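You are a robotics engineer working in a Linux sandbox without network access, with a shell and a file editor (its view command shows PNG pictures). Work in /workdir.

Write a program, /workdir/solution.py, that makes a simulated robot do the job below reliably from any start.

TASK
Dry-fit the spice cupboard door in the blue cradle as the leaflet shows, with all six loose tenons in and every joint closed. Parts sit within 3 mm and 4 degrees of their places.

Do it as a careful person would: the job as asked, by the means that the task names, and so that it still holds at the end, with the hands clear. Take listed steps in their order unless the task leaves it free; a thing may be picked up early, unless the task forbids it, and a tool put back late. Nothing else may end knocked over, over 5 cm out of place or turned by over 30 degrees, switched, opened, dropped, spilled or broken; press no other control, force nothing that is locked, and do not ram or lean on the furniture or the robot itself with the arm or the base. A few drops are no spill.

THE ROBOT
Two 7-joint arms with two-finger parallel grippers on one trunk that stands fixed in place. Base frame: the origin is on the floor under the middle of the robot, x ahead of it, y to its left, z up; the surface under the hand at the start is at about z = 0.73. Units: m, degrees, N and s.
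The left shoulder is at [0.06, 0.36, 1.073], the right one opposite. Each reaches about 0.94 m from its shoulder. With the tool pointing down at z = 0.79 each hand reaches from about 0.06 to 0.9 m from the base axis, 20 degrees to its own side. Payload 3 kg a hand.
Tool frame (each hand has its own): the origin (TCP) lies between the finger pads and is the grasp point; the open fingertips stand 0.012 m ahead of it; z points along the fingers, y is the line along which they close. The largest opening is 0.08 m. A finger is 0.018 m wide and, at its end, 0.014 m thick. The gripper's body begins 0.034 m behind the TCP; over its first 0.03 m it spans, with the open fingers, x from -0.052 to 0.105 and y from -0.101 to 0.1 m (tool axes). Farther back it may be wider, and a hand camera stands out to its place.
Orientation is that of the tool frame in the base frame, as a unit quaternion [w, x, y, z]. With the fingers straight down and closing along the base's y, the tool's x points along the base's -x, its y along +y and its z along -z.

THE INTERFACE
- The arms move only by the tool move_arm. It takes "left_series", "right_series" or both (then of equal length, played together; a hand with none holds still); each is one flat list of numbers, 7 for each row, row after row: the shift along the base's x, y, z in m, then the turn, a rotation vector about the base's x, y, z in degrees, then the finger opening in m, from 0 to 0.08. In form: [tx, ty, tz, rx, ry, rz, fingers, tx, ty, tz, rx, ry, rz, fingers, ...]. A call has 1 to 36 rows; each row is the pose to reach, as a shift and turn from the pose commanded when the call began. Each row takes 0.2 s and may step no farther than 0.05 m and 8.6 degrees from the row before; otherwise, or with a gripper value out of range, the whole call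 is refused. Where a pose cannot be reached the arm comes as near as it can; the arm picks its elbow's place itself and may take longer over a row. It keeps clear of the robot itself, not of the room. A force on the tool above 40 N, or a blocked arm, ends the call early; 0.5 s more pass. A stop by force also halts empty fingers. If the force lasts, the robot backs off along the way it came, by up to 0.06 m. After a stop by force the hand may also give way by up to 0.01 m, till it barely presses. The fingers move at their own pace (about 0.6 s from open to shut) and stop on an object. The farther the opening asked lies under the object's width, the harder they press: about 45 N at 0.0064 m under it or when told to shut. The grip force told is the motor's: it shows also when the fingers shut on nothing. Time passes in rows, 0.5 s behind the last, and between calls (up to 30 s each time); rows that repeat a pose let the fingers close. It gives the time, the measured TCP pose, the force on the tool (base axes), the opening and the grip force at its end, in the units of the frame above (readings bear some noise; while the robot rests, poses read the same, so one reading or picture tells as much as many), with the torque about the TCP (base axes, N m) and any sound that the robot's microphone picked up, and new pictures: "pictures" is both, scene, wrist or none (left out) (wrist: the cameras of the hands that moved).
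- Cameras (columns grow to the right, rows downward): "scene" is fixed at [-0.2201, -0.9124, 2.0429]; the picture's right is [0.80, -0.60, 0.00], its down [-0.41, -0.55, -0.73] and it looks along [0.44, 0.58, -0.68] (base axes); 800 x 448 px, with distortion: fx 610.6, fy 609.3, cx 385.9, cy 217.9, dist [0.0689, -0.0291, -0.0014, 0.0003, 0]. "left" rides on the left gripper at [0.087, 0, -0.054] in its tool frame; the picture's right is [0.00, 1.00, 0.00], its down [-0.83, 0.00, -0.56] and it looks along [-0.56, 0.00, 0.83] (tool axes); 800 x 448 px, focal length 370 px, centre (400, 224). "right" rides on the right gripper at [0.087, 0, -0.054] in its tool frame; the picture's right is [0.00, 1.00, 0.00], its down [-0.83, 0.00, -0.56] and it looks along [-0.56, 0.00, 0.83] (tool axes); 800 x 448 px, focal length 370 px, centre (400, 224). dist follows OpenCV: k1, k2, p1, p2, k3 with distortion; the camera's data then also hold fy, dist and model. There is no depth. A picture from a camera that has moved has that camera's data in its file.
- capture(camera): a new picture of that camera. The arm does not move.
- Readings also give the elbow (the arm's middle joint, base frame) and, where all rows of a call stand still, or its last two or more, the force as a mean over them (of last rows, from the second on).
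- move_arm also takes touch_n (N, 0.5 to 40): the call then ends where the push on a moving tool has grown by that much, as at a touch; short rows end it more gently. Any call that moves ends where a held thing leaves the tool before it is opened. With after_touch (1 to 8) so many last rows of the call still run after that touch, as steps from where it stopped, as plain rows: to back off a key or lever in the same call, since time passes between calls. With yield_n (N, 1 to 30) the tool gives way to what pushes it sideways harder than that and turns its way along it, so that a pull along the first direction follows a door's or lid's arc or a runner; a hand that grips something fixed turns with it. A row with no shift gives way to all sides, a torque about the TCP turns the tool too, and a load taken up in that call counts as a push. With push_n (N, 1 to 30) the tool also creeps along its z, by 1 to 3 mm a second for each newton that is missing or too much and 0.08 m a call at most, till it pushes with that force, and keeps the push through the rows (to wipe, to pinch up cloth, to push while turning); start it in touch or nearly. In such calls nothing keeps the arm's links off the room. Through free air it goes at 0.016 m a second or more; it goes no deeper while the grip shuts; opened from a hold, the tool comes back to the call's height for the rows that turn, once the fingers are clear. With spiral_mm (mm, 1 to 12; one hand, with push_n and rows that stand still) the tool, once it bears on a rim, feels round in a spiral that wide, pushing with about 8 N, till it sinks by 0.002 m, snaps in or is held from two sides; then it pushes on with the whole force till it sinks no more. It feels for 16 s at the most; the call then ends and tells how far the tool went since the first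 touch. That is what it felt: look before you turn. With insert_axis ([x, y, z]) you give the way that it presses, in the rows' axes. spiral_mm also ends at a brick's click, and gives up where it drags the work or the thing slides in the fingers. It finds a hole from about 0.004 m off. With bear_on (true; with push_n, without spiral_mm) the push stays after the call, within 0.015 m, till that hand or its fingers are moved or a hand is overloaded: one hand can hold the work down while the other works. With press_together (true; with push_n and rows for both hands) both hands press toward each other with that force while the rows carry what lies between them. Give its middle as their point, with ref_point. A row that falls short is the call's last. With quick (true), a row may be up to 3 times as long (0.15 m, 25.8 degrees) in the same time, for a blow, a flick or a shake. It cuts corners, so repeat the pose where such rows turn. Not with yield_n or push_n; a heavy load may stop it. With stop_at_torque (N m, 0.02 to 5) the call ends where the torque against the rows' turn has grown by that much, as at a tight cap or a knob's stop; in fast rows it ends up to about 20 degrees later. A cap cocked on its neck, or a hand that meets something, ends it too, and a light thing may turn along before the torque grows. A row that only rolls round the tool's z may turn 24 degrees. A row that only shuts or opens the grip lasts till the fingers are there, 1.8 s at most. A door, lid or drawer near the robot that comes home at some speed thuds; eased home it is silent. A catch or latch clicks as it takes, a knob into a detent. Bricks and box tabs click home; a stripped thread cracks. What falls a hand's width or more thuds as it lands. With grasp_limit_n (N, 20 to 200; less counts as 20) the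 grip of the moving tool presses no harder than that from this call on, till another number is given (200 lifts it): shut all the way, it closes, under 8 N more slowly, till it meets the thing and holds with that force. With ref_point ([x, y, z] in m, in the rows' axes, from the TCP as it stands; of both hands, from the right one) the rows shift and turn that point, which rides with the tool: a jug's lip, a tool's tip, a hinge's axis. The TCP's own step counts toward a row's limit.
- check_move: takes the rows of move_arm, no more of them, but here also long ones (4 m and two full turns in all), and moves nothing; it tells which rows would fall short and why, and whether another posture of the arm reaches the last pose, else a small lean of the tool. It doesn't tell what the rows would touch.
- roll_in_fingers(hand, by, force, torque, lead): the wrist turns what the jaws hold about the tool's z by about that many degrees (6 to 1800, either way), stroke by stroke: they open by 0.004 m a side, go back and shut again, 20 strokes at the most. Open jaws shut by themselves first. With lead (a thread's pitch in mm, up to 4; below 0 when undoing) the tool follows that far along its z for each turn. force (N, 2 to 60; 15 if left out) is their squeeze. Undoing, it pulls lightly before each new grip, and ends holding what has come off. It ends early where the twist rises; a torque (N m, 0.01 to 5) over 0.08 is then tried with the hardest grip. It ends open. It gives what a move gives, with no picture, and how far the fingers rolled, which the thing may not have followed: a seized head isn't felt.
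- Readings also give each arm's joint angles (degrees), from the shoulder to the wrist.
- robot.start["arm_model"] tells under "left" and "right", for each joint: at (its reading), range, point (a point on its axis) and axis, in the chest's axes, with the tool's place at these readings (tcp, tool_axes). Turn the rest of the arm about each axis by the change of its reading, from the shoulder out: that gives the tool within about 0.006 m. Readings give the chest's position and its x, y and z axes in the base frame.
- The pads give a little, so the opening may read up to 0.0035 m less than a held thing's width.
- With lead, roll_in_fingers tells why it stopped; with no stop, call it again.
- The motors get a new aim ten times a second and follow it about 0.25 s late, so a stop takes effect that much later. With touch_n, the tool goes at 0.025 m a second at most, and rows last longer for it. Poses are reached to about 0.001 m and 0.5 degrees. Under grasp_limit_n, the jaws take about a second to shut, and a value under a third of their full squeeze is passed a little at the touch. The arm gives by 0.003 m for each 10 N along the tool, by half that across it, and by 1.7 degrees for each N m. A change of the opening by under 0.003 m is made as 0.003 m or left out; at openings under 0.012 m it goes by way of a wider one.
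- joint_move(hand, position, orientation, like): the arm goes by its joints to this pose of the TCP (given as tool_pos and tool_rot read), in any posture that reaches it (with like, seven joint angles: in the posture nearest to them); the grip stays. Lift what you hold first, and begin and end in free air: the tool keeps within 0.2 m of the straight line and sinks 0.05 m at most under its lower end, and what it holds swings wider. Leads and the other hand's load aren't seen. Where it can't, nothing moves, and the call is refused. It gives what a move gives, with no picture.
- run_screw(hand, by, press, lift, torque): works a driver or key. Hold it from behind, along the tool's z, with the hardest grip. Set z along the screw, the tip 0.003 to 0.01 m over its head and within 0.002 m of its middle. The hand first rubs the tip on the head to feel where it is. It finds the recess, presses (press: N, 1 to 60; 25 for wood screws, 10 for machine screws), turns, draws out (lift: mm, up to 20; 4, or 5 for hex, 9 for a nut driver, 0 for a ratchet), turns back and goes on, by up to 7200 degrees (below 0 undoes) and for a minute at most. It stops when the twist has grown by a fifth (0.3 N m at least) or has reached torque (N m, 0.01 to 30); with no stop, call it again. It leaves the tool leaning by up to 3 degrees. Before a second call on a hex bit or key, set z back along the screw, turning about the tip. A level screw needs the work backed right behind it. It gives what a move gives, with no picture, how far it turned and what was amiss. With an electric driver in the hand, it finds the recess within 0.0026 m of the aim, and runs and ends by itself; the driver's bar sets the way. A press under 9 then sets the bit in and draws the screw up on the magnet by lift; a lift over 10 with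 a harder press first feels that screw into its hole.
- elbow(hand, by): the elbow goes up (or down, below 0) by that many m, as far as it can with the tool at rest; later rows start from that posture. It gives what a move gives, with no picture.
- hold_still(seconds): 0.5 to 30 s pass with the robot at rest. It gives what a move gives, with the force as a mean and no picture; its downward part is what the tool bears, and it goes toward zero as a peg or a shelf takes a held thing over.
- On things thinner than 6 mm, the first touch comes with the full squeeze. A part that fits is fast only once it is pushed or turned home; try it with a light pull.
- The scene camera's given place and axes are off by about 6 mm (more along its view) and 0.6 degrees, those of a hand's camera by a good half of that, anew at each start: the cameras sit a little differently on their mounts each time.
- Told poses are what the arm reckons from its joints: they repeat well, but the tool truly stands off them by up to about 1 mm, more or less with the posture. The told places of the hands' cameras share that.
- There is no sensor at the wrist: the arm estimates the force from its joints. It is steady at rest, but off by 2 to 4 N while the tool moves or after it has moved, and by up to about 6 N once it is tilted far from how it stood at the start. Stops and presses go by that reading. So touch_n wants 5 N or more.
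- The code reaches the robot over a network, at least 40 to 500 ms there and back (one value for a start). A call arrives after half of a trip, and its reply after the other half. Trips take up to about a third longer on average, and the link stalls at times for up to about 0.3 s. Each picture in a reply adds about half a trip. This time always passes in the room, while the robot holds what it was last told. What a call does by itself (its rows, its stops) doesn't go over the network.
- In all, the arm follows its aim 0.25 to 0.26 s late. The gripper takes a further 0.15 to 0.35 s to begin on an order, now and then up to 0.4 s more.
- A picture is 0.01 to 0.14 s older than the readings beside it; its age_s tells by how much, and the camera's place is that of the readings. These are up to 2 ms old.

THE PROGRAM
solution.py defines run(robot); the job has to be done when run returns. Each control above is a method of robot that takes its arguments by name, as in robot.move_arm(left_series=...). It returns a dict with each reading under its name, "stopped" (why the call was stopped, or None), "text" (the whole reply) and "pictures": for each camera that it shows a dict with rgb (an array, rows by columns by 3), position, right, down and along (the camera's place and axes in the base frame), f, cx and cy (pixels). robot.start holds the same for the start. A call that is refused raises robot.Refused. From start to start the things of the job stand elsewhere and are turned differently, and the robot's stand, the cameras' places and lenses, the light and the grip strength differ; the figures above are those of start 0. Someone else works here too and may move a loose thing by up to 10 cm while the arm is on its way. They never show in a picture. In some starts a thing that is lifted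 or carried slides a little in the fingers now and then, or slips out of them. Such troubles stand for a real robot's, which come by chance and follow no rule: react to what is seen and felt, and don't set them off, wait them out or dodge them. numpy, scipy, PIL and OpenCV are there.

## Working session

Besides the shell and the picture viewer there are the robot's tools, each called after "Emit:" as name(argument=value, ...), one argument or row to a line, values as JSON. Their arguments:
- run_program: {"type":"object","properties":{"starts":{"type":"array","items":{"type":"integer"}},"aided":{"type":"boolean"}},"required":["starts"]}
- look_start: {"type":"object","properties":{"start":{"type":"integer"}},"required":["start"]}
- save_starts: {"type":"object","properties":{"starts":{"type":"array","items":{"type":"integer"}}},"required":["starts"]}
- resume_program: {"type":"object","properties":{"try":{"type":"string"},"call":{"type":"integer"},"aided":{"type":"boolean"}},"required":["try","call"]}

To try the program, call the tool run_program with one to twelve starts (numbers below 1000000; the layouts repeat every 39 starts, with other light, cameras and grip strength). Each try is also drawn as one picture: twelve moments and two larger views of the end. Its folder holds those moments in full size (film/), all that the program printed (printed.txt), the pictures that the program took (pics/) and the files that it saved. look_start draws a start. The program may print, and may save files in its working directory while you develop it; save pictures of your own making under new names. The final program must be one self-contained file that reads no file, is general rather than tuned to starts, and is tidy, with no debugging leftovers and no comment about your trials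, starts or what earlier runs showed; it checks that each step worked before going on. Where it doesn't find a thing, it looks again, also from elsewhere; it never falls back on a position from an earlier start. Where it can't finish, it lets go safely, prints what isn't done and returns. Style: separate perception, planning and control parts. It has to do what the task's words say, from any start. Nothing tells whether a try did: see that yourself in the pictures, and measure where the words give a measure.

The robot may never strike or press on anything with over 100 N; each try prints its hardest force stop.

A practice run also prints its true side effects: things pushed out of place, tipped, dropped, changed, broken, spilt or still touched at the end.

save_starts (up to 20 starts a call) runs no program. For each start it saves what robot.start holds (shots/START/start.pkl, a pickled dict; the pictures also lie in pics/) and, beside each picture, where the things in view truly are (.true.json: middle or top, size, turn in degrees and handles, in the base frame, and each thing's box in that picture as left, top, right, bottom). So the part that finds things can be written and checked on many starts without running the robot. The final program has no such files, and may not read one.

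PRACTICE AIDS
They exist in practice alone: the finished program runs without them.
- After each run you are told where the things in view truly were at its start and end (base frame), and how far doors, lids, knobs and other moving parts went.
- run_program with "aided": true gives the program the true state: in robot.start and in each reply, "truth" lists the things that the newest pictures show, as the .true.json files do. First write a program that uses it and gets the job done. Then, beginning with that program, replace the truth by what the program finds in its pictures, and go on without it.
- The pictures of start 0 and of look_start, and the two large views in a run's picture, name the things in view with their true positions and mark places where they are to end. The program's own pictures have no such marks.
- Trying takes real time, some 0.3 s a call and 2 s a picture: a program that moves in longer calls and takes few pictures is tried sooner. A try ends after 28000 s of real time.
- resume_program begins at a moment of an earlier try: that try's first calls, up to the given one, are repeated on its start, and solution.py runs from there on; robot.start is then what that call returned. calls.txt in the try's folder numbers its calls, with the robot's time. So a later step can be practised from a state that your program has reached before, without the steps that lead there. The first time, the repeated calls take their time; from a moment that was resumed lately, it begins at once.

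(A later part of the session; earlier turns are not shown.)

```bash
cd /workdir && ls && wc -l src/*.py && cat build.sh && ls dev && ls runs 2>/dev/null | tail -30
```

```text
all.txt
build.sh
dev
mont.py
pics
runs
shots
solution.py
src
start0
v
   167 src/a_geometry.py
   149 src/b_kit.py
   377 src/c_fit.py
   266 src/d_find.py
   239 src/d_scene.py
   612 src/e_plan.py
   184 src/f_arm.py
   452 src/g_job.py
  2446 total
#!/bin/bash
# ./build.sh final | ./build.sh ['{drops}']
cd /workdir
if [ "$1" = final ]; then cat src/*.py > solution.py; else cat src/*.py dev/tail.py | sed "s/^#DROPS#/_DROPS = ${1:-dict()}/" > solution.py; fi
python3 -c "import ast;ast.parse(open('solution.py').read())" && wc -l solution.py
G.pkl
__pycache__
brief.sh
compl.py
ed.py
exp_hand.py
falltest.py
findtest.py
geofit.py
geofit2.py
leaflets.pkl
load.py
looktest.py
mont.py
padfit.py
paneltest.py
plantest.py
rect.py
reg.sh
regress.py
regsum.py
show.py
show.sh
slidetest.py
src_v1
src_v2
surveytest.py
t1.py
t2.py
tail.py
watchtest.py
xlib.py
014_start116
014_start118
015_start0
016_start119
016_start120
017_start121
017_start123
017_start124
018_start157
018_start160
018_start161
018_start163
018_start173
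018_start179
018_start185
018_start187
018_start190
018_start194
019_start173
019_start190
019_start195
019_start197
019_start198
019_start201
019_start203
019_start204
019_start205
019_start206
019_start207
019_start208
```

```bash
cd /workdir && cat src/a_geometry.py src/b_kit.py
```

```text
"""Dry-fit the spice cupboard door in the blue cradle, in the order of the leaflet.

The file has four parts: geometry (shapes of the kit), perception (fitting those
shapes to the hand cameras' pictures), planning (grasps, reach, clearance) and
control (arm moves and the job itself).

Poses of things are kept in the kit frame: origin on the board under the middle
of the cradle, x away from the robot, y along the cradle to the left, z up.
Lengths are in m, angles in degrees unless a name says otherwise.
"""
import itertools
from contextlib import suppress

import cv2
import numpy as np
from scipy.spatial import cKDTree
from scipy.spatial.transform import Rotation

# =============================================================================
# Geometry
# =============================================================================

MM = 0.001
DEG = np.pi / 180
X, Y, Z = np.eye(3)


def rotation(rotvec):
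    return Rotation.from_rotvec(np.array(rotvec, float)).as_matrix()


def rotvec_of(matrix):
    return Rotation.from_matrix(matrix).as_rotvec()


def turn(axis, degrees):
    return rotation(axis * degrees * DEG)


def unit(v):
    return v / np.maximum(np.linalg.norm(v, axis=-1, keepdims=True), 1e-12)


def first(things):
    return next(filter(None, things), None)


class Pose:
    """A rigid transform; `a @ b` chains two of them and `a(points)` maps points."""

    def __init__(self, t=(0, 0, 0), R=None):
        self.t = np.array(t, float)
        self.R = np.eye(3) if R is None else np.array(R, float)

    def __matmul__(self, other):
        return Pose(self.R @ other.t + self.t, self.R @ other.R)

    def __call__(self, points):
        return np.asarray(points) @ self.R.T + self.t

    @property
    def inv(self):
        return Pose(-self.R.T @ self.t, self.R.T)

    @property
    def yaw(self):
        return np.arctan2(self.R[1, 0], self.R[0, 0]) / DEG

    @property
    def lean(self):
        """Angle between this pose's z axis and the vertical."""
        return np.arccos(np.clip(self.R[2, 2], -1, 1)) / DEG

    def shifted(self, by):
        return Pose(self.t + by, self.R)

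    def nudged(self, step):
        """Moved by a shift and a turn (radians), both in its own axes."""
        return self @ Pose(step[:3], rotation(step[3:]))

    def step_to(self, other):
        rel = self.inv @ other
        return np.r_[rel.t, rotvec_of(rel.R)]


def upright(x, y, z, yaw=0.0):
    return Pose((x, y, z), turn(Z, yaw))


class Shape:
    """Straight edges (to match pictures) and solid boxes (for hiding and clearance).

    An edge holds its two ends, the normals of the two faces that meet there and
    its rounding radius. The builders take millimetres.
    """

    def __init__(self):
        self.edges = np.zeros((0, 4, 3))
        self.radii = np.zeros(0)
        self.boxes = np.zeros((0, 2, 3))

    @property
    def vagueness(self):
        """How far from its place each edge may appear: rounded ones, and feet in their own shadow, the most."""
        foot = (np.abs(self.edges[:, :2, 2]).max(1) < 1.5 * MM) & (self.edges[:, 2:, 2].min(1) < -0.9)
        return 0.04 * MM + 0.12 * self.radii + 0.5 * MM * foot

    def edge(self, a, b, n1, n2, radius=0.0):
        row = [np.array(a) * MM, np.array(b) * MM, n1, n2]
        self.edges = np.concatenate([self.edges, [row]])
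        self.radii = np.append(self.radii, radius * MM)

    def solid(self, xs, ys, zs):
        box = np.sort(np.array([xs, ys, zs], float), axis=1).T * MM
        self.boxes = np.concatenate([self.boxes, [box]])
        return self

    def prism(self, outline, axis, span, radius=0.0):
        """Edges of an outline, given in the two axes that follow `axis`, drawn out along it."""
        w, u, v = np.roll(np.eye(3), -axis, axis=0)
        corners = np.array([a * u + b * v for a, b in outline])
        following = np.roll(corners, -1, axis=0)
        sense = np.sign(np.cross(corners, following).sum(axis=0) @ w)
        normals = unit(np.cross(following - corners, w)) * sense
        low, high = sorted(span)
        for i, (a, b) in enumerate(zip(corners, following)):
            self.edge(a + low * w, b + low * w, normals[i], -w, radius)
            self.edge(a + high * w, b + high * w, normals[i], w, radius)
            if np.cross(normals[i - 1], normals[i]) @ w * sense > 0:
                self.edge(a + low * w, a + high * w, normals[i - 1], normals[i], radius)
        return self

    def block(self, xs, ys, zs, radius=0.0):
        (x0, x1), (y0, y1), span = [(min(s) + radius, max(s) - radius) for s in (xs, ys, zs)]
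        self.prism([(x0, y0), (x1, y0), (x1, y1), (x0, y1)], 2, span, radius)
        return self.solid(*[(min(s) + radius / 2, max(s) - radius / 2) for s in (xs, ys, zs)])

    def line(self, a, b, z):
        """An edge drawn on a level face: the top face if z is above zero, else the bottom."""
        up = Z * np.sign(z)
        self.edge((*a, z), (*b, z), up, up)

    def mouth(self, x, y, size_x, size_y, z):
        """The rim of a rectangular pocket."""
        corners = [(x + i * size_x / 2, y + j * size_y / 2) for i, j in ((-1, -1), (1, -1), (1, 1), (-1, 1))]
        for a, b in zip(corners, corners[1:] + corners[:1]):
            self.line(a, b, z)
        return self


class Boxes:
    """A set of turned boxes, made from pairs of a pose and the boxes that stand at it."""

    def __init__(self, *groups):
        self.centres = np.concatenate([pose(boxes.mean(1)) for pose, boxes in groups])
        self.axes = np.concatenate([np.tile(pose.R.T, (len(boxes), 1, 1)) for pose, boxes in groups])
        self.halves = np.concatenate([(boxes[:, 1] - boxes[:, 0]) / 2 for _, boxes in groups])

    def clearance(self, other):
        """A lower bound of the distance to another set; negative if the two overlap."""
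        mine, theirs = np.broadcast_arrays(self.axes[:, None], other.axes[None])
        crossed = np.cross(mine[:, :, :, None], theirs[:, :, None]).reshape(*mine.shape[:2], 9, 3)
        tests = np.concatenate([mine, theirs, unit(crossed + 1e-9)], axis=2).swapaxes(-1, -2)
        apart = np.abs((self.centres[:, None] - other.centres)[:, :, None] @ tests)
        extent = self.halves[:, None, None] @ np.abs(mine @ tests) + other.halves[:, None] @ np.abs(theirs @ tests)
        return (apart - extent).max(-1).min()


SIZES = {kind: np.array(size) * MM for kind, size in {
    "bottom stile": (330, 20, 45), "top stile": (330, 20, 45),
    "end rail": (48, 20, 125), "twin rail": (48, 20, 125),
    "tenon": (22, 8, 40), "panel": (104, 6, 138)}.items()}
RAILS = ("end rail", "twin rail")
GRIP_DEPTHS = {kind: 16.3 * MM if kind == "tenon" else 26 * MM for kind in SIZES}
JOINTS = (141, 0, -141)
MORTISE_LENGTH, MORTISE_WIDTH, GROOVE_WIDTH, GROOVE_DEPTH = 23, 8.5, 7, 8
BOARD_X, BOARD_Y, BOARD_THICKNESS = (-250, 130), (-460, 460), 9
TENON_POCKETS = list(itertools.product((-180, -125), (-245, -292, -339)))
PANEL_SLOTS = [(-10, -290), (50, -290)]
STILE_NOTCHES = {"bottom stile": -190, "top stile": -120}
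RACK_FLOOR = 4
TABLE_HEIGHT = 0.73
LEAFLET_LEAN = Pose(R=turn(Y, 28))


def inset(points):
    """How far points lie inside the board's outline."""
    low, high = np.array([BOARD_X, BOARD_Y]).T * MM
    return np.minimum(points[..., :2] - low, high - points[..., :2]).min(-1)


def kit_shape():
    """The board with the cradle and the racks that are fixed on it."""
    kit = Shape().block((-50, 50), (-185, 185), (0, 12), 1)
    for end in (-1, 1):
        for side in (-1, 1):
            cheek = [(12, side * 10.7), (31, side * 10.7), (36, side * 13.4), (36, side * 24), (12, side * 32)]
            kit.prism(cheek, 1, (end * 80, end * 130)).solid((side * 10.7, side * 25), (end * 80, end * 130), (12, 33))
        stop = [(end * y, z) for y, z in ((166, 12), (166, 31), (170, 36), (182, 36), (182, 12))]
        kit.prism(stop, 0, (-20, 20)).solid((-20, 20), (end * 166, end * 182), (12, 33))
        teeth = ((-215, -201), (-179, -131), (-109, -95))
        comb = [(z, x) for left, right in teeth for z, x in ((RACK_FLOOR, left), (18, left), (18, right), (RACK_FLOOR, right))]
        kit.prism([(0, -215), *comb[1:-1], (0, -95)], 1, (end * 98, end * 122))
        for xs, top in [((-215, -95), RACK_FLOOR)] + [(xs, 18) for xs in teeth]:
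            kit.solid(xs, (end * 98, end * 122), (0, top))
    kit.block((-170, 10), (230, 310), (0, 32))
    for x in (-15, -80, -145):
        kit.mouth(x, 270, 22.4, 50.4, 32)
    kit.block((-28, 68), (-358, -222), (0, 28))
    for x, y in PANEL_SLOTS:
        kit.mouth(x, y, 8.4, 107, 28)
    kit.block((-200, -105), (-364, -220), (0, 19))
    for x, y in TENON_POCKETS:
        kit.mouth(x, y, 10.4, 24.4, 19)
    kit.mouth(np.mean(BOARD_X), 0, np.ptp(BOARD_X), np.ptp(BOARD_Y), 0.01)
    return kit.solid(BOARD_X, BOARD_Y, (-BOARD_THICKNESS, 0))


def stile_shape(groove_face):
    """A stile with its groove and mortises on top (1) or underneath (-1)."""
    top, floor = 22.5 * groove_face, (22.5 - GROOVE_DEPTH) * groove_face
    long, wide, groove = MORTISE_LENGTH / 2, MORTISE_WIDTH / 2, GROOVE_WIDTH / 2
    stile = Shape().prism([(-165, -10), (165, -10), (165, 10), (-165, 10)], 2, (-22.5, 22.5))
    stile.solid((-165, 165), (-10, 10), (-top, floor))
    for side in (-1, 1):
        stile.solid((-165, 165), (side * groove, side * 10), (floor, top))
        stile.solid((side * (JOINTS[0] + long), side * 165), (-10, 10), (floor, top))
        stile.line((side * (JOINTS[0] + long), -wide), (side * (JOINTS[0] + long), wide), top)
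        for joint in JOINTS:
            stile.line((joint - long, side * wide), (joint + long, side * wide), top)
        for x in (long, JOINTS[0] - long):
            stile.line((side * x, -groove), (side * x, groove), floor)
        for end in (-1, 1):
            stile.line((end * long, side * groove), (end * (JOINTS[0] - long), side * groove), top)
    return stile


def rail_shape(grooved):
    """A rail with a mortise in each end and a groove in the edges listed (1 for +x, -1 for -x)."""
    rail, outline, groove, floor = Shape(), [], GROOVE_WIDTH / 2, 24 - GROOVE_DEPTH
    for side in (1, -1):
        notch = [(24, -groove), (floor, -groove), (floor, groove), (24, groove)] if side in grooved else []
        outline += [(side * x, side * y) for x, y in [(24, -10), *notch, (24, 10)]]
        rail.solid((-24, 24), (side * groove, side * 10), (-62.5, 62.5))
        rail.mouth(0, 0, MORTISE_LENGTH, MORTISE_WIDTH, side * 62.5)
    rail.solid((-floor if -1 in grooved else -24, floor), (-10, 10), (-62.5, 62.5))
    return rail.prism(outline, 2, (-62.5, 62.5))


def hand_shape(closed, opened):
    """The hand with a margin around it, its fingers anywhere between two openings."""
    hand = Shape().solid((-24, 24), (-106, 106), (-54, -29)).solid((-35, 35), (-106, 106), (-110, -48))
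    hand.solid((64, 114), (-18, 18), (-110, -49)).solid((-60, 64), (-22, 22), (-110, -47))
    hand.solid((-55, 55), (-55, 55), (-170, -100))
    inner, outer = closed / MM / 2 + 1, opened / MM / 2
    for side in (-1, 1):
        hand.solid((-10, 10), (side * inner, side * (outer + 17)), (-10, 13))
        hand.solid((-13, 13), (side * inner, side * (outer + 31)), (-34, -8))
    return hand


def finger_shape(gap):
    """Generous solids around both fingers, in the tool frame."""
    shape, half = Shape(), gap / MM / 2
    for side in (-1, 1):
        shape.solid((-10.5, 10.5), (side * (half + 0.8), side * (half + 17)), (-10, 14))
        shape.solid((-13, 13), (side * (half + 5), side * (half + 32)), (-40, -4))
    return shape


def fingertip_shape():
    """The lines that a hand camera sees on its own fully open fingers, in the tool frame."""
    lines = [((41.5, 8.1), (52, 8.1)), ((41, -6.9), (49, -6.9)), ((49.1, 8.1), (49.1, -6.9)), ((53.9, 4), (54, -8))]
    fingertips = Shape()
    for side, line in itertools.product((-1, 1), lines):
        fingertips.edge(*[(9.45, side * y, z) for y, z in line], X, X)
    return fingertips


SHAPES = {
    "kit": kit_shape(), "fingertips": fingertip_shape(),
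    "table": Shape().solid((-600, 600), (-800, 800), (-50, -BOARD_THICKNESS)),
    "leaflet": Shape().solid((0, 100), (-290, 290), (0, 305)), "label": Shape().solid((-246, -223), (317, 445), (0, 2)),
    "bottom stile": stile_shape(1), "top stile": stile_shape(-1),
    "end rail": rail_shape((1,)), "twin rail": rail_shape((1, -1)),
    "tenon": Shape().block((-11, 11), (-4, 4), (-20, 20), 2.2),
    "panel": Shape().block((-52, 52), (-3, 3), (-69, 69), 2)}
HALF_TURNS = [Pose(R=np.diag(signs)) for signs in ((1, 1, 1), (-1, -1, 1), (1, -1, -1), (-1, 1, -1))]
SYMMETRIES = {kind: HALF_TURNS[:2] if "stile" in kind else HALF_TURNS[::2] if kind == "end rail" else HALF_TURNS
              for kind in SIZES}
"""The half turns that leave a part looking as it did."""


def bounds(kind):
    return np.array([[-SIZES[kind] / 2, SIZES[kind] / 2]])


def corners(kind):
    return np.array(list(itertools.product(*bounds(kind)[0].T)))


def mismatch(pose, other, kind, symmetries):
    """How far the corners of a part lie apart between two poses, but for these symmetries."""
    points = corners(kind)
    return min(np.linalg.norm((pose @ half_turn)(points) - other(points), axis=1).max() for half_turn in symmetries)


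def standing(kind, x, y, floor, yaw=90.0):
    """The pose of a part that stands on a floor; millimetres."""
    return upright(x * MM, y * MM, floor * MM + SIZES[kind][2] / 2, yaw)


RACK_PLACES = ([("tenon", standing("tenon", x, y, RACK_FLOOR)) for x, y in TENON_POCKETS]
               + [("panel", standing("panel", x, y, RACK_FLOOR)) for x, y in PANEL_SLOTS]
               + [(kind, standing(kind, x, 0, RACK_FLOOR)) for kind, x in STILE_NOTCHES.items()])
RACK_DEPTHS = {"tenon": 15 * MM, "panel": 24 * MM, "bottom stile": 14 * MM, "top stile": 14 * MM}
```

```bash
cd /workdir && cat src/c_fit.py src/d_find.py
```

```text
# =============================================================================
# Perception
# =============================================================================

class Body:
    """A shape at a pose: in the kit frame, or in the tool frame of the arm that is its `holder`.

    `play` tells how far, in its own axes, a touch may shift it, and `doubt` how far it may be off now.
    """

    def __init__(self, kind, pose, play=None, holder=None):
        self.kind, self.shape = kind, SHAPES[kind]
        self.put(pose, play, holder)

    def put(self, pose, play, holder=None):
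        self.pose, self.play, self.doubt, self.holder = pose, play, play, holder
        self.as_put = pose

    def unsettle(self, share=1.0):
        self.doubt = np.maximum(self.doubt, share * self.play)

    @property
    def place(self):
        """The pose in the kit frame, also while it is held."""
        return self.holder.tool @ self.pose if self.holder else self.pose

    @property
    def is_creased(self):
        """A raised panel's narrow sides catch the light, so their inner borders may show better than its outline."""
        return self.kind == "panel" and self.holder is not None


def hand_of(arm):
    """An arm's hand as a body, which hides things from the other hand's camera."""
    hand = Body("fingertips", Pose(), holder=arm)
    hand.shape = hand_shape(arm.gap, arm.gap)
    return hand


class Calibration:
    """What is known of one arm: its camera's true mount, where it sees the kit, and its `errors` at some poses."""

    def __init__(self, told_mount):
        self.told_mount = told_mount
        self.start_from(Pose((0, 0, TABLE_HEIGHT + BOARD_THICKNESS * MM)))

    def start_from(self, kit):
        self.mount, self.kit = self.told_mount, kit
        self.errors = []
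        self.doubt()

    def doubt(self):
        self.covariance = np.diag(np.r_[spread((3, 3, 4), 0.4), spread((8, 8, 3), (0.2, 0.2, 1.5))] ** 2)

    def error_near(self, told):
        """The arm's likely error at a pose, and the doubt of that, from the nearest pose at which it is known."""
        kept, error, doubt = 0, Pose(), ARM_ERROR
        for other, *known in self.errors:
            nearness = np.exp(-np.sum((other.step_to(told) / spread(250, 50)) ** 2))
            if nearness > 0.97 * kept:
                kept, (error, doubt) = nearness, known
        return (Pose().nudged(kept * Pose().step_to(error)),
                np.sqrt((kept * doubt) ** 2 + (1 - kept ** 2) * ARM_ERROR ** 2 + (0.15 * ARM_ERROR) ** 2))


def spread(shift_mm, turn_deg):
    """Standard deviations of the six freedoms of a pose."""
    return np.r_[np.ones(3) * shift_mm * MM, np.ones(3) * turn_deg * DEG]


ARM_ERROR = spread(0.7, 0.12)
PITCH = 4
"""Pixels from one point to the next along a body's edges."""


class View:
    """A hand camera's picture, with the estimate of where the tool truly was."""

    def __init__(self, picture, hand, told, gap, calibration):
        self.hand, self.told, self.calibration = hand, told, calibration
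        self.fingers = finger_shape(gap)
        self.image = cv2.GaussianBlur(np.asarray(picture["rgb"], np.float32), (0, 0), 0.7)
        self.height, self.width = self.image.shape[:2]
        self.focal = picture["f"]
        self.centre = np.array([picture["cx"], picture["cy"]]) - 0.5
        self.arm_error, self.doubt = calibration.error_near(told)

    @property
    def tool(self):
        return self.calibration.kit.inv @ self.told @ self.arm_error

    @property
    def camera(self):
        return self.tool @ self.calibration.mount

    @property
    def frame(self):
        """Maps kit poses to the arm's own readings, as they hold near this view."""
        return self.told @ self.tool.inv

    def carries(self, body):
        return body.holder is not None and body.holder.hand == self.hand

    def to_camera(self, body):
        return self.calibration.mount.inv @ body.pose if self.carries(body) else self.camera.inv @ body.place

    def pixels(self, points):
        return points[..., :2] / np.maximum(points[..., 2:], 1e-3) * self.focal + self.centre

    def colours(self, pixels):
        """Colours at an array of pixel positions of shape (rows, columns, 2)."""
        return cv2.remap(self.image, pixels.astype(np.float32), None, cv2.INTER_LINEAR)

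    def open_area(self):
        """A mask of the picture that is 1 but for its border and the fingers."""
        mask = np.pad(np.ones((self.height - 8, self.width - 8), np.float32), 4)
        for box in self.fingers.boxes:
            corners = self.calibration.mount.inv(list(itertools.product(*box.T)))
            cv2.fillConvexPoly(mask, cv2.convexHull(self.pixels(corners).astype(np.int32)), 0)
        return mask


def camera_pose(picture):
    axes = np.array([picture["right"], picture["down"], picture["along"]]).T
    return Pose(picture["position"], Rotation.from_matrix(axes).as_matrix())


def free_share(points, pose, boxes, slack=0.25 * MM):
    """What share of the way from the camera to each point (camera frame) is free of boxes that stand at `pose`."""
    origin = pose.inv.t
    rays = points @ pose.R
    rays = np.where(np.abs(rays) < 1e-9, 1e-9, rays)[:, None]
    a, b = (boxes[:, 0] + slack - origin) / rays, (boxes[:, 1] - slack - origin) / rays
    enter, leave = np.minimum(a, b).max(-1), np.maximum(a, b).min(-1)
    return np.where((enter < leave) & (leave > 0), enter, 1).min(-1, initial=1)


def edge_points(view, body):
    """Points along the edges of a body that face the camera; rounded edges mostly count only in outline.

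    Returns the points and their edges' directions in the body's frame, and the edges' numbers.
    """
    pose = view.to_camera(body)
    edges, radii = body.shape.edges, body.shape.radii
    eye = pose.inv.t
    along = unit(edges[:, 1] - edges[:, 0])
    sight = eye - edges[:, 0]
    front = (edges[:, 2:] * sight[:, None]).sum(-1) > 0
    crease, ridge = front.all(1), edges[:, 2:].sum(1)
    shown = front.any(1) & ((radii == 0) | ~crease | body.is_creased)
    outward = unit(np.where(crease[:, None], ridge, np.cross(along, sight)))
    outward *= (np.sign((outward * ridge).sum(-1)) * radii)[:, None]
    a, b = pose(edges[:, 0] + outward), pose(edges[:, 1] + outward)

    wide, high = (view.centre - 6) / view.focal
    walls = np.array([[1, 0, wide], [-1, 0, wide], [0, 1, high], [0, -1, high]])
    da, db = a @ walls.T, b @ walls.T
    cut = da / np.where(np.abs(da - db) < 1e-12, 1e-12, da - db)
    first, last = np.where(da < 0, cut, 0).max(1), np.where(db < 0, cut, 1).min(1)
    shown &= ~((da < 0) & (db < 0)).any(1) & (first < last)
    a, b = a + (b - a) * first[:, None], a + (b - a) * last[:, None]
    length = np.linalg.norm(view.pixels(a) - view.pixels(b), axis=1)
    margin = np.where(radii > 0, 0, 2.5)
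    counts = np.where(shown & (length > 2 * margin + 1), np.ceil((length - 2 * margin) / PITCH), 0).astype(int)

    number = np.repeat(np.arange(len(edges)), counts)
    rank = np.arange(counts.sum()) - np.repeat(np.cumsum(counts) - counts, counts)
    a, b, length, margin = a[number], b[number], length[number], margin[number]
    s = ((margin + (length - 2 * margin) * (rank + 0.5) / counts[number]) / length)[:, None]
    s = s * a[:, 2:] / (s * a[:, 2:] + (1 - s) * b[:, 2:])
    return pose.inv(a + (b - a) * s), along[number], number


def image_normals(points, directions):
    """Unit normals, in the picture, of lines through camera-frame points."""
    return unit(np.cross(points, directions)[..., :2])


class Samples:
    """The edge points of some bodies that a view should show, with the image edges near them."""

    def __init__(self, view, bodies, others=()):
        self.view, self.bodies = view, list(bodies)
        found = [edge_points(view, body) for body in self.bodies]
        self.local, self.along, self.edge = (np.concatenate(column) for column in zip(*found))
        self.owner = np.concatenate([np.full(len(f[0]), i) for i, f in enumerate(found)])
        self.vagueness = np.concatenate([body.shape.vagueness[f[2]] for body, f in zip(self.bodies, found)])
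        points = self.points()
        clear = free_share(points, view.calibration.mount.inv, view.fingers.boxes) == 1
        clear |= np.array([body.kind == "fingertips" for body in self.bodies])[self.owner]
        for body in dict.fromkeys([*self.bodies, *others]):
            clear &= free_share(points, view.to_camera(body), body.shape.boxes) == 1
        self.keep(clear)

    def keep(self, chosen):
        self.local, self.along = self.local[chosen], self.along[chosen]
        self.edge, self.owner, self.vagueness = self.edge[chosen], self.owner[chosen], self.vagueness[chosen]
        points, directions = self.points(), self.along.copy()
        for i, body in enumerate(self.bodies):
            directions[self.owner == i] = self.along[self.owner == i] @ self.view.to_camera(body).R.T
        self.pixels, self.normals = self.view.pixels(points), image_normals(points, directions)
        self.scale = self.view.focal / points[:, 2]
        self.zoom = np.clip(0.13 / points[:, 2], 1, 2.5)

    def points(self):
        points = np.zeros_like(self.local)
        for i, body in enumerate(self.bodies):
            points[self.owner == i] = self.view.to_camera(body)(self.local[self.owner == i])
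        return points

    def room(self):
        """How many pixels each point has to the next parallel edge: against its normal, and along it."""
        pairs = cKDTree(self.pixels).query_pairs(2.5 * PITCH, output_type="ndarray")
        i, j = np.r_[pairs, pairs[:, ::-1]].T
        between = self.pixels[j] - self.pixels[i]
        across = (between * self.normals[i]).sum(1)
        beside = (between ** 2).sum(1) - across ** 2 < PITCH ** 2
        rival = beside & (np.abs(across) > 0.5) & (np.abs((self.normals[i] * self.normals[j]).sum(1)) > 0.9)
        room = np.full((len(self.pixels), 2), np.inf)
        np.minimum.at(room, (i[rival], np.int32(across[rival] > 0)), np.abs(across[rival]))
        return room

    def search(self, reach, crowded_too=False):
        """Find the image edges within `reach` pixels of each point, across its edge; more for near points.

        Edges so crowded that they blur into one are left out, and an image edge counts mainly
        for the edge that is nearest to it. Tells whether there are points enough.
        """
        room = self.room()
        kept = crowded_too | (room.min(1) > 2.8) | np.array([body.is_creased for body in self.bodies])[self.owner]
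        self.keep(kept)
        if len(self.local) < 4:
            return False
        reach = np.ceil(reach * self.zoom.max())
        offsets = np.arange(-reach - 2, reach + 2.1, 0.5)
        line = self.pixels[:, None] + offsets[:, None] * self.normals[:, None]
        tangent = (self.normals[:, ::-1] * (1, -1))[:, None]
        profile = sum(self.view.colours(line + k * tangent) for k in (-1.5, -0.5, 0.5, 1.5)) / 4
        slope = np.linalg.norm(profile[:, 3:] - profile[:, :-3], axis=-1)
        offsets = (offsets[3:] + offsets[:-3]) / 2
        level = (profile[:, 3:] + profile[:, :-3]).mean(-1) / 2
        before, here, after = slope[:, :-2], slope[:, 1:-1], slope[:, 2:]
        strongest = cv2.dilate(slope, np.ones((1, 15), np.uint8))[:, 1:-1]
        peak = (here >= before) & (here > after) & (here > 0.35 * strongest) & (here > 5)
        relative = here / (level[:, 1:-1] + 25)
        self.strength = np.where(peak, relative ** 2 / (relative ** 2 + 0.1 ** 2), 0)
        bend = np.minimum(before - 2 * here + after, -1e-6)
        self.found = offsets[1:-1] + 0.25 * np.clip((before - after) / bend, -1, 1)
        limits = np.maximum(room[kept] / 2, 1.4)
        self.strength[(self.found < -limits[:, :1]) | (self.found > limits[:, 1:])] *= 0.15
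        return True

    def match(self, blur):
        """Each point's distance to its image edge, in pixels, and the trust in that match."""
        moved = ((self.view.pixels(self.points()) - self.pixels) * self.normals).sum(1)
        misses = self.found - moved[:, None]
        weights = self.strength * np.exp(-0.5 * (misses / (blur * self.zoom[:, None])) ** 2)
        total = weights.sum(1)
        return (weights * misses).sum(1) / (total + 1e-9), total / (total + 0.08)

    def jacobian(self, points, frame):
        """Pixel motion across the edges per nudge of a frame (given in camera axes) that carries them."""
        pull = np.c_[self.normals, -(self.normals * points[:, :2]).sum(1) / points[:, 2]]
        pull *= self.view.focal / points[:, 2:]
        return np.c_[pull @ frame.R, np.cross(points - frame.t, pull) @ frame.R]

    def weights(self):
        """Points of one edge err together, so a long edge counts for less than its points."""
        _, group, size = np.unique(self.owner * 1000 + self.edge, return_inverse=True, return_counts=True)
        return 1 / (0.5 ** 2 + (0.1 ** 2 + (self.vagueness * self.scale) ** 2) * size[group])

    def agreeing(self):
        """Which of the points lie on an image edge."""
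        misses, trust = self.match(0.8)
        return (trust > 0.5) & (np.abs(misses) < self.zoom)

    def evidence(self):
        """The Evidence for each body as it stands now."""
        agree = self.agreeing()
        return {body: Evidence((self.owner == i).sum(), agree[self.owner == i].sum())
                for i, body in enumerate(self.bodies)}


class Evidence:
    """How many edge points of a body should show, and how many of them do."""

    def __init__(self, points=0, agreeing=0):
        self.points, self.agreeing = int(points), int(agreeing)

    def __add__(self, other):
        return Evidence(self.points + other.points, self.agreeing + other.agreeing)

    @property
    def share(self):
        return self.agreeing / max(self.points, 1)

    @property
    def weight(self):
        return self.agreeing - 0.5 * self.points

    @property
    def confirms(self):
        return self.points >= 12 and self.share >= 0.55

    @property
    def proves(self):
        return self.points >= 40 and self.share >= 0.66

    @property
    def denies(self):
        return self.points >= 30 and self.share < 0.35


def narrowing(blur):
    """Two rounds of ever smaller distances, in pixels, within which edges are matched."""
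    return np.geomspace(blur, 1.2, 7), np.geomspace(1.2, 0.6, 5)


def fit_view(view, bodies, loose=(), others=(), calibrate=False, blur=2.5):
    """Adjust the view and those of the bodies that are `loose` till their edges match the picture.

    `others` only hide edges. With `calibrate`, the camera's mount and the kit's place are
    adjusted as well. Returns the Evidence for each body.
    """
    cal = view.calibration
    unknown = [(view, "arm_error")] + [(body, "pose") for body in loose]
    information = np.diag(np.concatenate([view.doubt, *(body.doubt for body in loose)]) ** -2)
    if calibrate:
        unknown += [(cal, "mount"), (cal, "kit")]
        information = np.pad(information, (0, 12))
< truncated lines 332-374 >
...mples.weights()
                stiffness, pull = stiffness + weighted @ J, pull + weighted @ misses
            part.pose = part.pose.nudged(np.linalg.solve(stiffness, pull))
    return sum((samples.evidence()[part] for samples in sets), Evidence())


class Window:
    """A level rectangle of the kit frame, cut into square cells; rows run along y."""

    def __init__(self, xs, ys, cell):
        self.cell = cell
        self.xy = np.stack(np.meshgrid(np.arange(*xs, cell), np.arange(*ys, cell)), axis=-1).astype(np.float32)

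    def edge_field(self, views, height):
        """The direction of picture edges at that height (as a doubled angle), averaged over the views."""
        points = np.dstack([self.xy, np.full(self.xy.shape[:2], height)])
        total, seen = np.zeros(self.xy.shape, np.float32), np.zeros(self.xy.shape[:2], np.float32)
        for view in views:
            local = view.camera.inv(points)
            pixels = view.pixels(local).astype(np.float32)
            shown = cv2.remap(view.open_area(), pixels, None, cv2.INTER_NEAREST) * (local[..., 2] > 0.03)
            gy, gx = np.gradient(np.log(view.colours(pixels) + 20), axis=(0, 1))
            xx, yy, xy = (gx * gx).sum(-1), (gy * gy).sum(-1), (gx * gy).sum(-1)
            total += np.dstack([xx - yy, 2 * xy]) * (shown / (xx + yy + 0.1 ** 2))[..., None]
            seen += shown
        return cv2.GaussianBlur(total / np.maximum(seen, 1)[..., None], (0, 0), 0.8)


def level_outline(shape, pose, cell):
    """Points and direction angles along a shape's upper, level edges, grouped by height."""
    levels = {}
    for (a, b, *normals), radius in zip(shape.edges, shape.radii):
        a, b, normals = pose(a), pose(b), np.array(normals) @ pose.R.T
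        if abs(a[2] - b[2]) < 0.1 * MM and normals[:, 2].max() > 0.99:
            count = int(np.ceil(np.linalg.norm(b - a) / cell))
            points = a + np.outer((np.arange(count) + 0.5) / count, b - a) + 0.7 * radius * normals.sum(0)
            angle = np.arctan2(b[1] - a[1], b[0] - a[0])
            levels.setdefault(round(points[0, 2], 3), []).extend((x, y, angle) for x, y, _ in points)
    return {height: np.array(rows) for height, rows in levels.items()}


def scan(views, shape, rest, window, yaws, count):
    """The likeliest places in a window for a shape that has the height and attitude of `rest`.

    Returns up to `count` pairs of a score (0 to 1) and a pose, best first.
    """
    levels = level_outline(shape, rest, window.cell)
    fields = {height: cv2.split(window.edge_field(views, height)) for height in levels}
    best, best_yaw = np.zeros((2, *window.xy.shape[:2]), np.float32)
    for yaw in yaws:
        score = 0
        for height, outline in levels.items():
            cells = np.rint(outline[:, :2] @ turn(Z, yaw)[:2, :2].T / window.cell).astype(int)
            half, doubled = np.abs(cells).max(0), 2 * (outline[:, 2] + yaw * DEG)
            for field, weights in zip(fields[height], (-np.cos(doubled), -np.sin(doubled))):
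                kernel = np.zeros(2 * half[::-1] + 1, np.float32)
                np.add.at(kernel, tuple((cells + half).T[::-1]), weights)
                score = score + cv2.filter2D(field, -1, kernel, borderType=cv2.BORDER_CONSTANT)
        best_yaw[score > best] = yaw
        best = np.maximum(best, score)
    best /= sum(map(len, levels.values()))
    peaks = []
    while len(peaks) < count and best.max() > 0.08:
        row, column = np.unravel_index(best.argmax(), best.shape)
        peaks.append((best[row, column], upright(*window.xy[row, column], 0, best_yaw[row, column]) @ rest))
        cv2.circle(best, (int(column), int(row)), int(12 * MM / window.cell), 0, -1)
    return peaks


def find_kit(views):
    """Where the kit is in the base frame, or None, from views that aren't calibrated yet."""
    window = Window((0.1, 1.15), (-0.8, 0.8), 4 * MM)
    peaks = scan(views, SHAPES["kit"], Pose(), window, np.arange(-30, 31, 1.5), 1)
    return views[0].calibration.kit @ peaks[0][1] if peaks and peaks[0][0] > 0.15 else None


def find_leaflet(views):
    """The pose of the leaflet, which leans back from its foot, or None."""
    foot = Shape()
    foot.line((0, -210), (0, 210), 0.01)
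    window = Window((0.141, 0.22), (-0.16, 0.44), 2 * MM)
    peaks = scan(views, foot, Pose((0, 0, -4 * MM)), window, np.arange(-9, 9.1, 0.5), 1)
    return peaks[0][1].shifted(-5 * MM * Z) @ LEAFLET_LEAN if peaks and peaks[0][0] > 0.15 else None


def sharp_edges(image, mask):
    """The pixels, in reading order, and normals of an image's edges; shading and faint grain are left out."""
    slopes = np.array(np.gradient(cv2.GaussianBlur(np.sqrt(image + 20), (0, 0), 0.8), axis=(1, 0)))
    slopes = np.take_along_axis(slopes, (slopes ** 2).sum(0).argmax(-1)[None, ..., None], -1)[..., 0]
    steepness = np.hypot(*slopes)
    crest = steepness - cv2.morphologyEx(steepness, cv2.MORPH_OPEN, np.ones((7, 7)))
    scaled = slopes * crest / (steepness + 1e-6) * 1000
    rows, columns = np.nonzero(cv2.Canny(*scaled.astype(np.int16), 90, 180, L2gradient=True) * mask)
    return np.c_[columns, rows], unit(slopes[:, rows, columns].T)


class EdgeMap:
    """The edges in a view that the `known` bodies don't account for, laid out for quick lookup.

    The `busy` bodies, those with print on them, are left out.
    """

    DIRECTIONS = 8

    def __init__(self, view, known, busy):
        self.view, self.camera = view, view.camera
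        depth = self.depth_image(known)
        usable = view.open_area() * (self.depth_image(busy) >= depth)
        self.depth = np.float16(cv2.dilate(depth, np.ones((9, 9))) * usable)
        pixels, normals = sharp_edges(view.image, usable)

        expected = Samples(view, known)
        _, near = cKDTree(expected.pixels).query(pixels, 4, distance_upper_bound=PITCH)
        theirs = np.r_[expected.normals, [(0, 0)]][near]
        across = ((np.r_[expected.pixels, [(0, 0)]][near] - pixels[:, None]) * theirs).sum(-1)
        new = ~((np.abs((theirs * normals[:, None]).sum(-1)) > 0.8) & (np.abs(across) < 2.2)).any(1)
        self.pixels, self.normals = pixels[new], normals[new]

        angles = np.arange(self.DIRECTIONS) * np.pi / self.DIRECTIONS
        self.directed = np.array([self.distance_image(np.abs(self.normals @ normal) > 0.95)
                                  for normal in zip(np.cos(angles), np.sin(angles))])
        self.distance = self.directed.min(0)

    def depth_image(self, bodies):
        """The depth at which each pixel meets one of these bodies, up to a metre."""
        view = self.view
        rays = self.rays(np.mgrid[2:view.width:4, 2:view.height:4].T)
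        depth = np.min([free_share(rays.reshape(-1, 3), view.to_camera(body), body.shape.boxes) for body in bodies], 0)
        return np.float32(depth).reshape(rays.shape[:2]).repeat(4, axis=0).repeat(4, axis=1)

    def distance_image(self, chosen):
        """Each pixel's distance from the chosen edge pixels, in quarter pixels."""
        mask = np.ones(self.depth.shape, np.uint8)
        mask[tuple(self.pixels[chosen].T[::-1])] = 0
        return np.uint8(np.minimum(4 * cv2.distanceTransform(mask, cv2.DIST_L2, 5), 255))

    def rays(self, pixels):
        """Camera-frame points at unit depth."""
        level = (pixels - self.view.centre) / self.view.focal
        return np.concatenate([level, np.ones_like(level[..., :1])], axis=-1)

    def cells(self, points):
        """Rows and columns of camera-frame points, and which of the points are in sight."""
        pixels = np.clip(self.view.pixels(points) + 0.5, 0, (self.view.width - 1, self.view.height - 1)).astype(np.int32)
        cells = pixels[..., 1], pixels[..., 0]
        return cells, (points[..., 2] > 0.03) & (points[..., 2] < self.depth[cells] + 3 * MM)

    def support(self, points):
        """For kit points: how nearly they fall on an edge (0 to 1), and whether they are in sight at all."""
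        cells, shown = self.cells(self.camera.inv(points))
        return np.array([shown * np.exp(-0.02 * np.float32(self.distance[cells]) ** 2), shown])

    def planes(self, points):
        """For kit points, the normals of the planes through the camera and the nearest edge."""
        local = self.camera.inv(points)
        _, nearest = cKDTree(self.pixels).query(self.view.pixels(local), distance_upper_bound=5)
        normals = np.r_[self.normals, [(0, 0)]][nearest]
        return unit(np.c_[normals, -(normals * local[:, :2]).sum(1) / local[:, 2]]) @ self.camera.R.T

    def score(self, frame, places, axes, blur):
        """How well a Wireframe matches at each of many poses, allowing its edges to be `blur` off."""
        places, axes = np.float32(self.camera.inv(places)), np.float32(self.camera.R.T @ axes)
        points = places[:, None] + frame.points @ axes.swapaxes(1, 2)
        cells, shown = self.cells(points)
        eyes = -(places[:, None] @ axes)[:, 0]
        shown &= (np.c_[eyes, -eyes] > frame.halves) @ frame.faces
        planes = np.cross(points, frame.along @ axes.swapaxes(1, 2))
        direction = np.rint(np.arctan2(planes[..., 1], planes[..., 0]) * self.DIRECTIONS / np.pi).astype(int)
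        reach = 4 * (1 + blur * self.view.focal / np.maximum(points[..., 2], 0.03))
        match = np.maximum(1 - self.directed[(direction % self.DIRECTIONS, *cells)] / reach, 0)
        return (shown * (match - 0.2)) @ frame.weights


class Wireframe:
    """A few points on the edges of a part's outer box, each with its edge's direction and its two faces."""

    def __init__(self, kind):
        half, rows = SIZES[kind] / 2 - 0.3 * SHAPES[kind].radii.max(), []
        for axis, *signs in itertools.product(range(3), (-1, 1), (-1, 1)):
            along, *across = np.roll(np.eye(3), -axis, axis=0)
            faces = np.array(signs)[:, None] * across
            count = int(np.sqrt(half[axis] / (3 * MM)) + 0.5)
            rows += [((faces.sum(0) + along * s) * half, along, np.c_[faces, -faces].max(0) > 0, np.sqrt(half[axis]))
                     for s in (2 * np.arange(count) + 1) / count - 1]
        self.points, self.along, faces, weights = (np.array(column, np.float32) for column in zip(*rows))
        self.halves, self.faces, self.weights = np.r_[half, half], faces.T > 0, weights / weights.sum()


def edges_in_space(maps, earlier, region):
    """Points in a region (two corners) at which new edges of several views meet, and their directions.

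    What the `earlier` maps show as well isn't new.
    """
    heights, found = np.arange(*region[:, 2], 2 * MM), []
    for own in maps:
        rays = own.rays(own.pixels[::3]) @ own.camera.R.T
        points = own.camera.t + rays[:, None] * ((heights - own.camera.t[2]) / np.minimum(rays[:, 2:], -0.05))[..., None]
        points = points[((region[0] <= points) & (points <= region[1])).all(-1)]
        points = points[sum(edges.support(points)[0] for edges in maps) > 1.8]
        weights, shown = np.stack([edges.support(points) for edges in maps], axis=1)
        planes = np.array([edges.planes(points) for edges in maps])
        spreads, axes = np.linalg.eigh(np.einsum("vn,vni,vnj->nij", weights, planes, planes))
        merit = (weights.sum(0) - 25 * spreads[:, 0]) / (shown.sum(0) + 2) * (spreads[:, 1] > 0.05)
        old, shown = sum((edges.support(points) for edges in earlier), np.zeros((2, len(points))))
        found.append(np.c_[merit - old / (shown + 0.5), points, axes[..., 0]])
    found = np.concatenate(found)
    found = found[np.argsort(-found[:, 0])]
    _, first = np.unique(np.rint(found[:, 1:4] / (4 * MM)), axis=0, return_index=True)
    found = found[np.sort(first)][:600]
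    return np.split(found[found[:, 0] > 0.15, 1:], 2, axis=1)


def likely_poses(kind, maps, earlier, region):
    """The poses, in any attitude, at which a part's box best explains new edges, best first.

    Boxes are hung on edges found in space at random, and the best of them climb by small random steps.
    """
    points, directions = edges_in_space(maps, earlier, region)
    if len(points) == 0:
        return []
    frame, dice = Wireframe(kind), np.random.default_rng(len(points))

    def score(places, axes, blur):
        lowest = places[:, 2] - np.abs(axes[:, 2]) @ frame.halves[:3]
        sunk = np.maximum(np.where(inset(places) > 0.03, 0, -BOARD_THICKNESS * MM) - lowest, 0)
        scores = [sum(edges.score(frame, places[i:i + 2000], axes[i:i + 2000], blur) for edges in maps)
                  for i in range(0, len(places), 2000)]
        return np.concatenate(scores) - 0.1 * (sunk / blur) ** 2

    anchor, mark = dice.integers(len(points), size=30000), dice.integers(len(frame.points), size=30000)
    first = directions[anchor]
    second = unit(np.cross(first, dice.normal(size=first.shape)))
    own = np.stack([np.roll(frame.along[mark], k, axis=1) for k in range(3)], axis=1)
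    axes = np.stack([first, second, np.cross(first, second)], axis=2) @ own
    places = points[anchor] - np.einsum("nij,nj->ni", axes, frame.points[mark])

    levers = np.linalg.norm(frame.halves[:3] * (1 - np.eye(3)), axis=1)
    for count, blur in ((200, 5 * MM), (70, 3.5 * MM), (24, 2 * MM)):
        best = np.argsort(-score(places, axes, blur))[:count]
        places, axes = places[best], axes[best]
        for _ in range(6):
            steps = dice.standard_t(2, (count, 24, 6)) * dice.integers(2, size=(count, 24, 6)) * blur / 2
            steps[:, 0] = 0
            turns = rotation((steps[..., 3:] / levers).reshape(-1, 3))
            pivots = frame.points[dice.integers(len(frame.points), size=len(turns))]
            shifts = steps[..., :3].reshape(-1, 3) + pivots - np.einsum("nij,nj->ni", turns, pivots)
            places, axes = np.repeat(places, 24, axis=0), np.repeat(axes, 24, axis=0)
            places, axes = places + np.einsum("nij,nj->ni", axes, shifts), axes @ turns
            scores = score(places, axes, blur).reshape(count, 24)
            best = scores.argmax(1) + 24 * np.arange(count)
            places, axes = places[best], axes[best]
    poses = []
    for i in np.argsort(-scores.max(1)):
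        pose = Pose(places[i], axes[i])
        if all(mismatch(pose, other, kind, HALF_TURNS) > 6 * MM for other in poses):
            poses.append(pose)
    return poses


def standing_places(kind, views, region, count):
    """The likeliest poses of a part that stands on the board, on the table or in its rack."""
    length = SIZES[kind][0]
    window = Window(*region.T[:2], 1 * MM if length < 0.1 else 2 * MM)
    yaws = np.arange(0, 180, 4 * window.cell / length / DEG)
    peaks = []
    for floor in (0, -BOARD_THICKNESS) + (RACK_FLOOR,) * (kind not in RAILS):
        for score, pose in scan(views, SHAPES[kind], standing(kind, 0, 0, floor, 0), window, yaws, count):
            if inset(pose.t) < 0 if floor < 0 else inset(pose.t) > -0.01:
                peaks.append((score, pose))
    return [pose for _, pose in sorted(peaks, key=lambda peak: -peak[0])[:count]]
```

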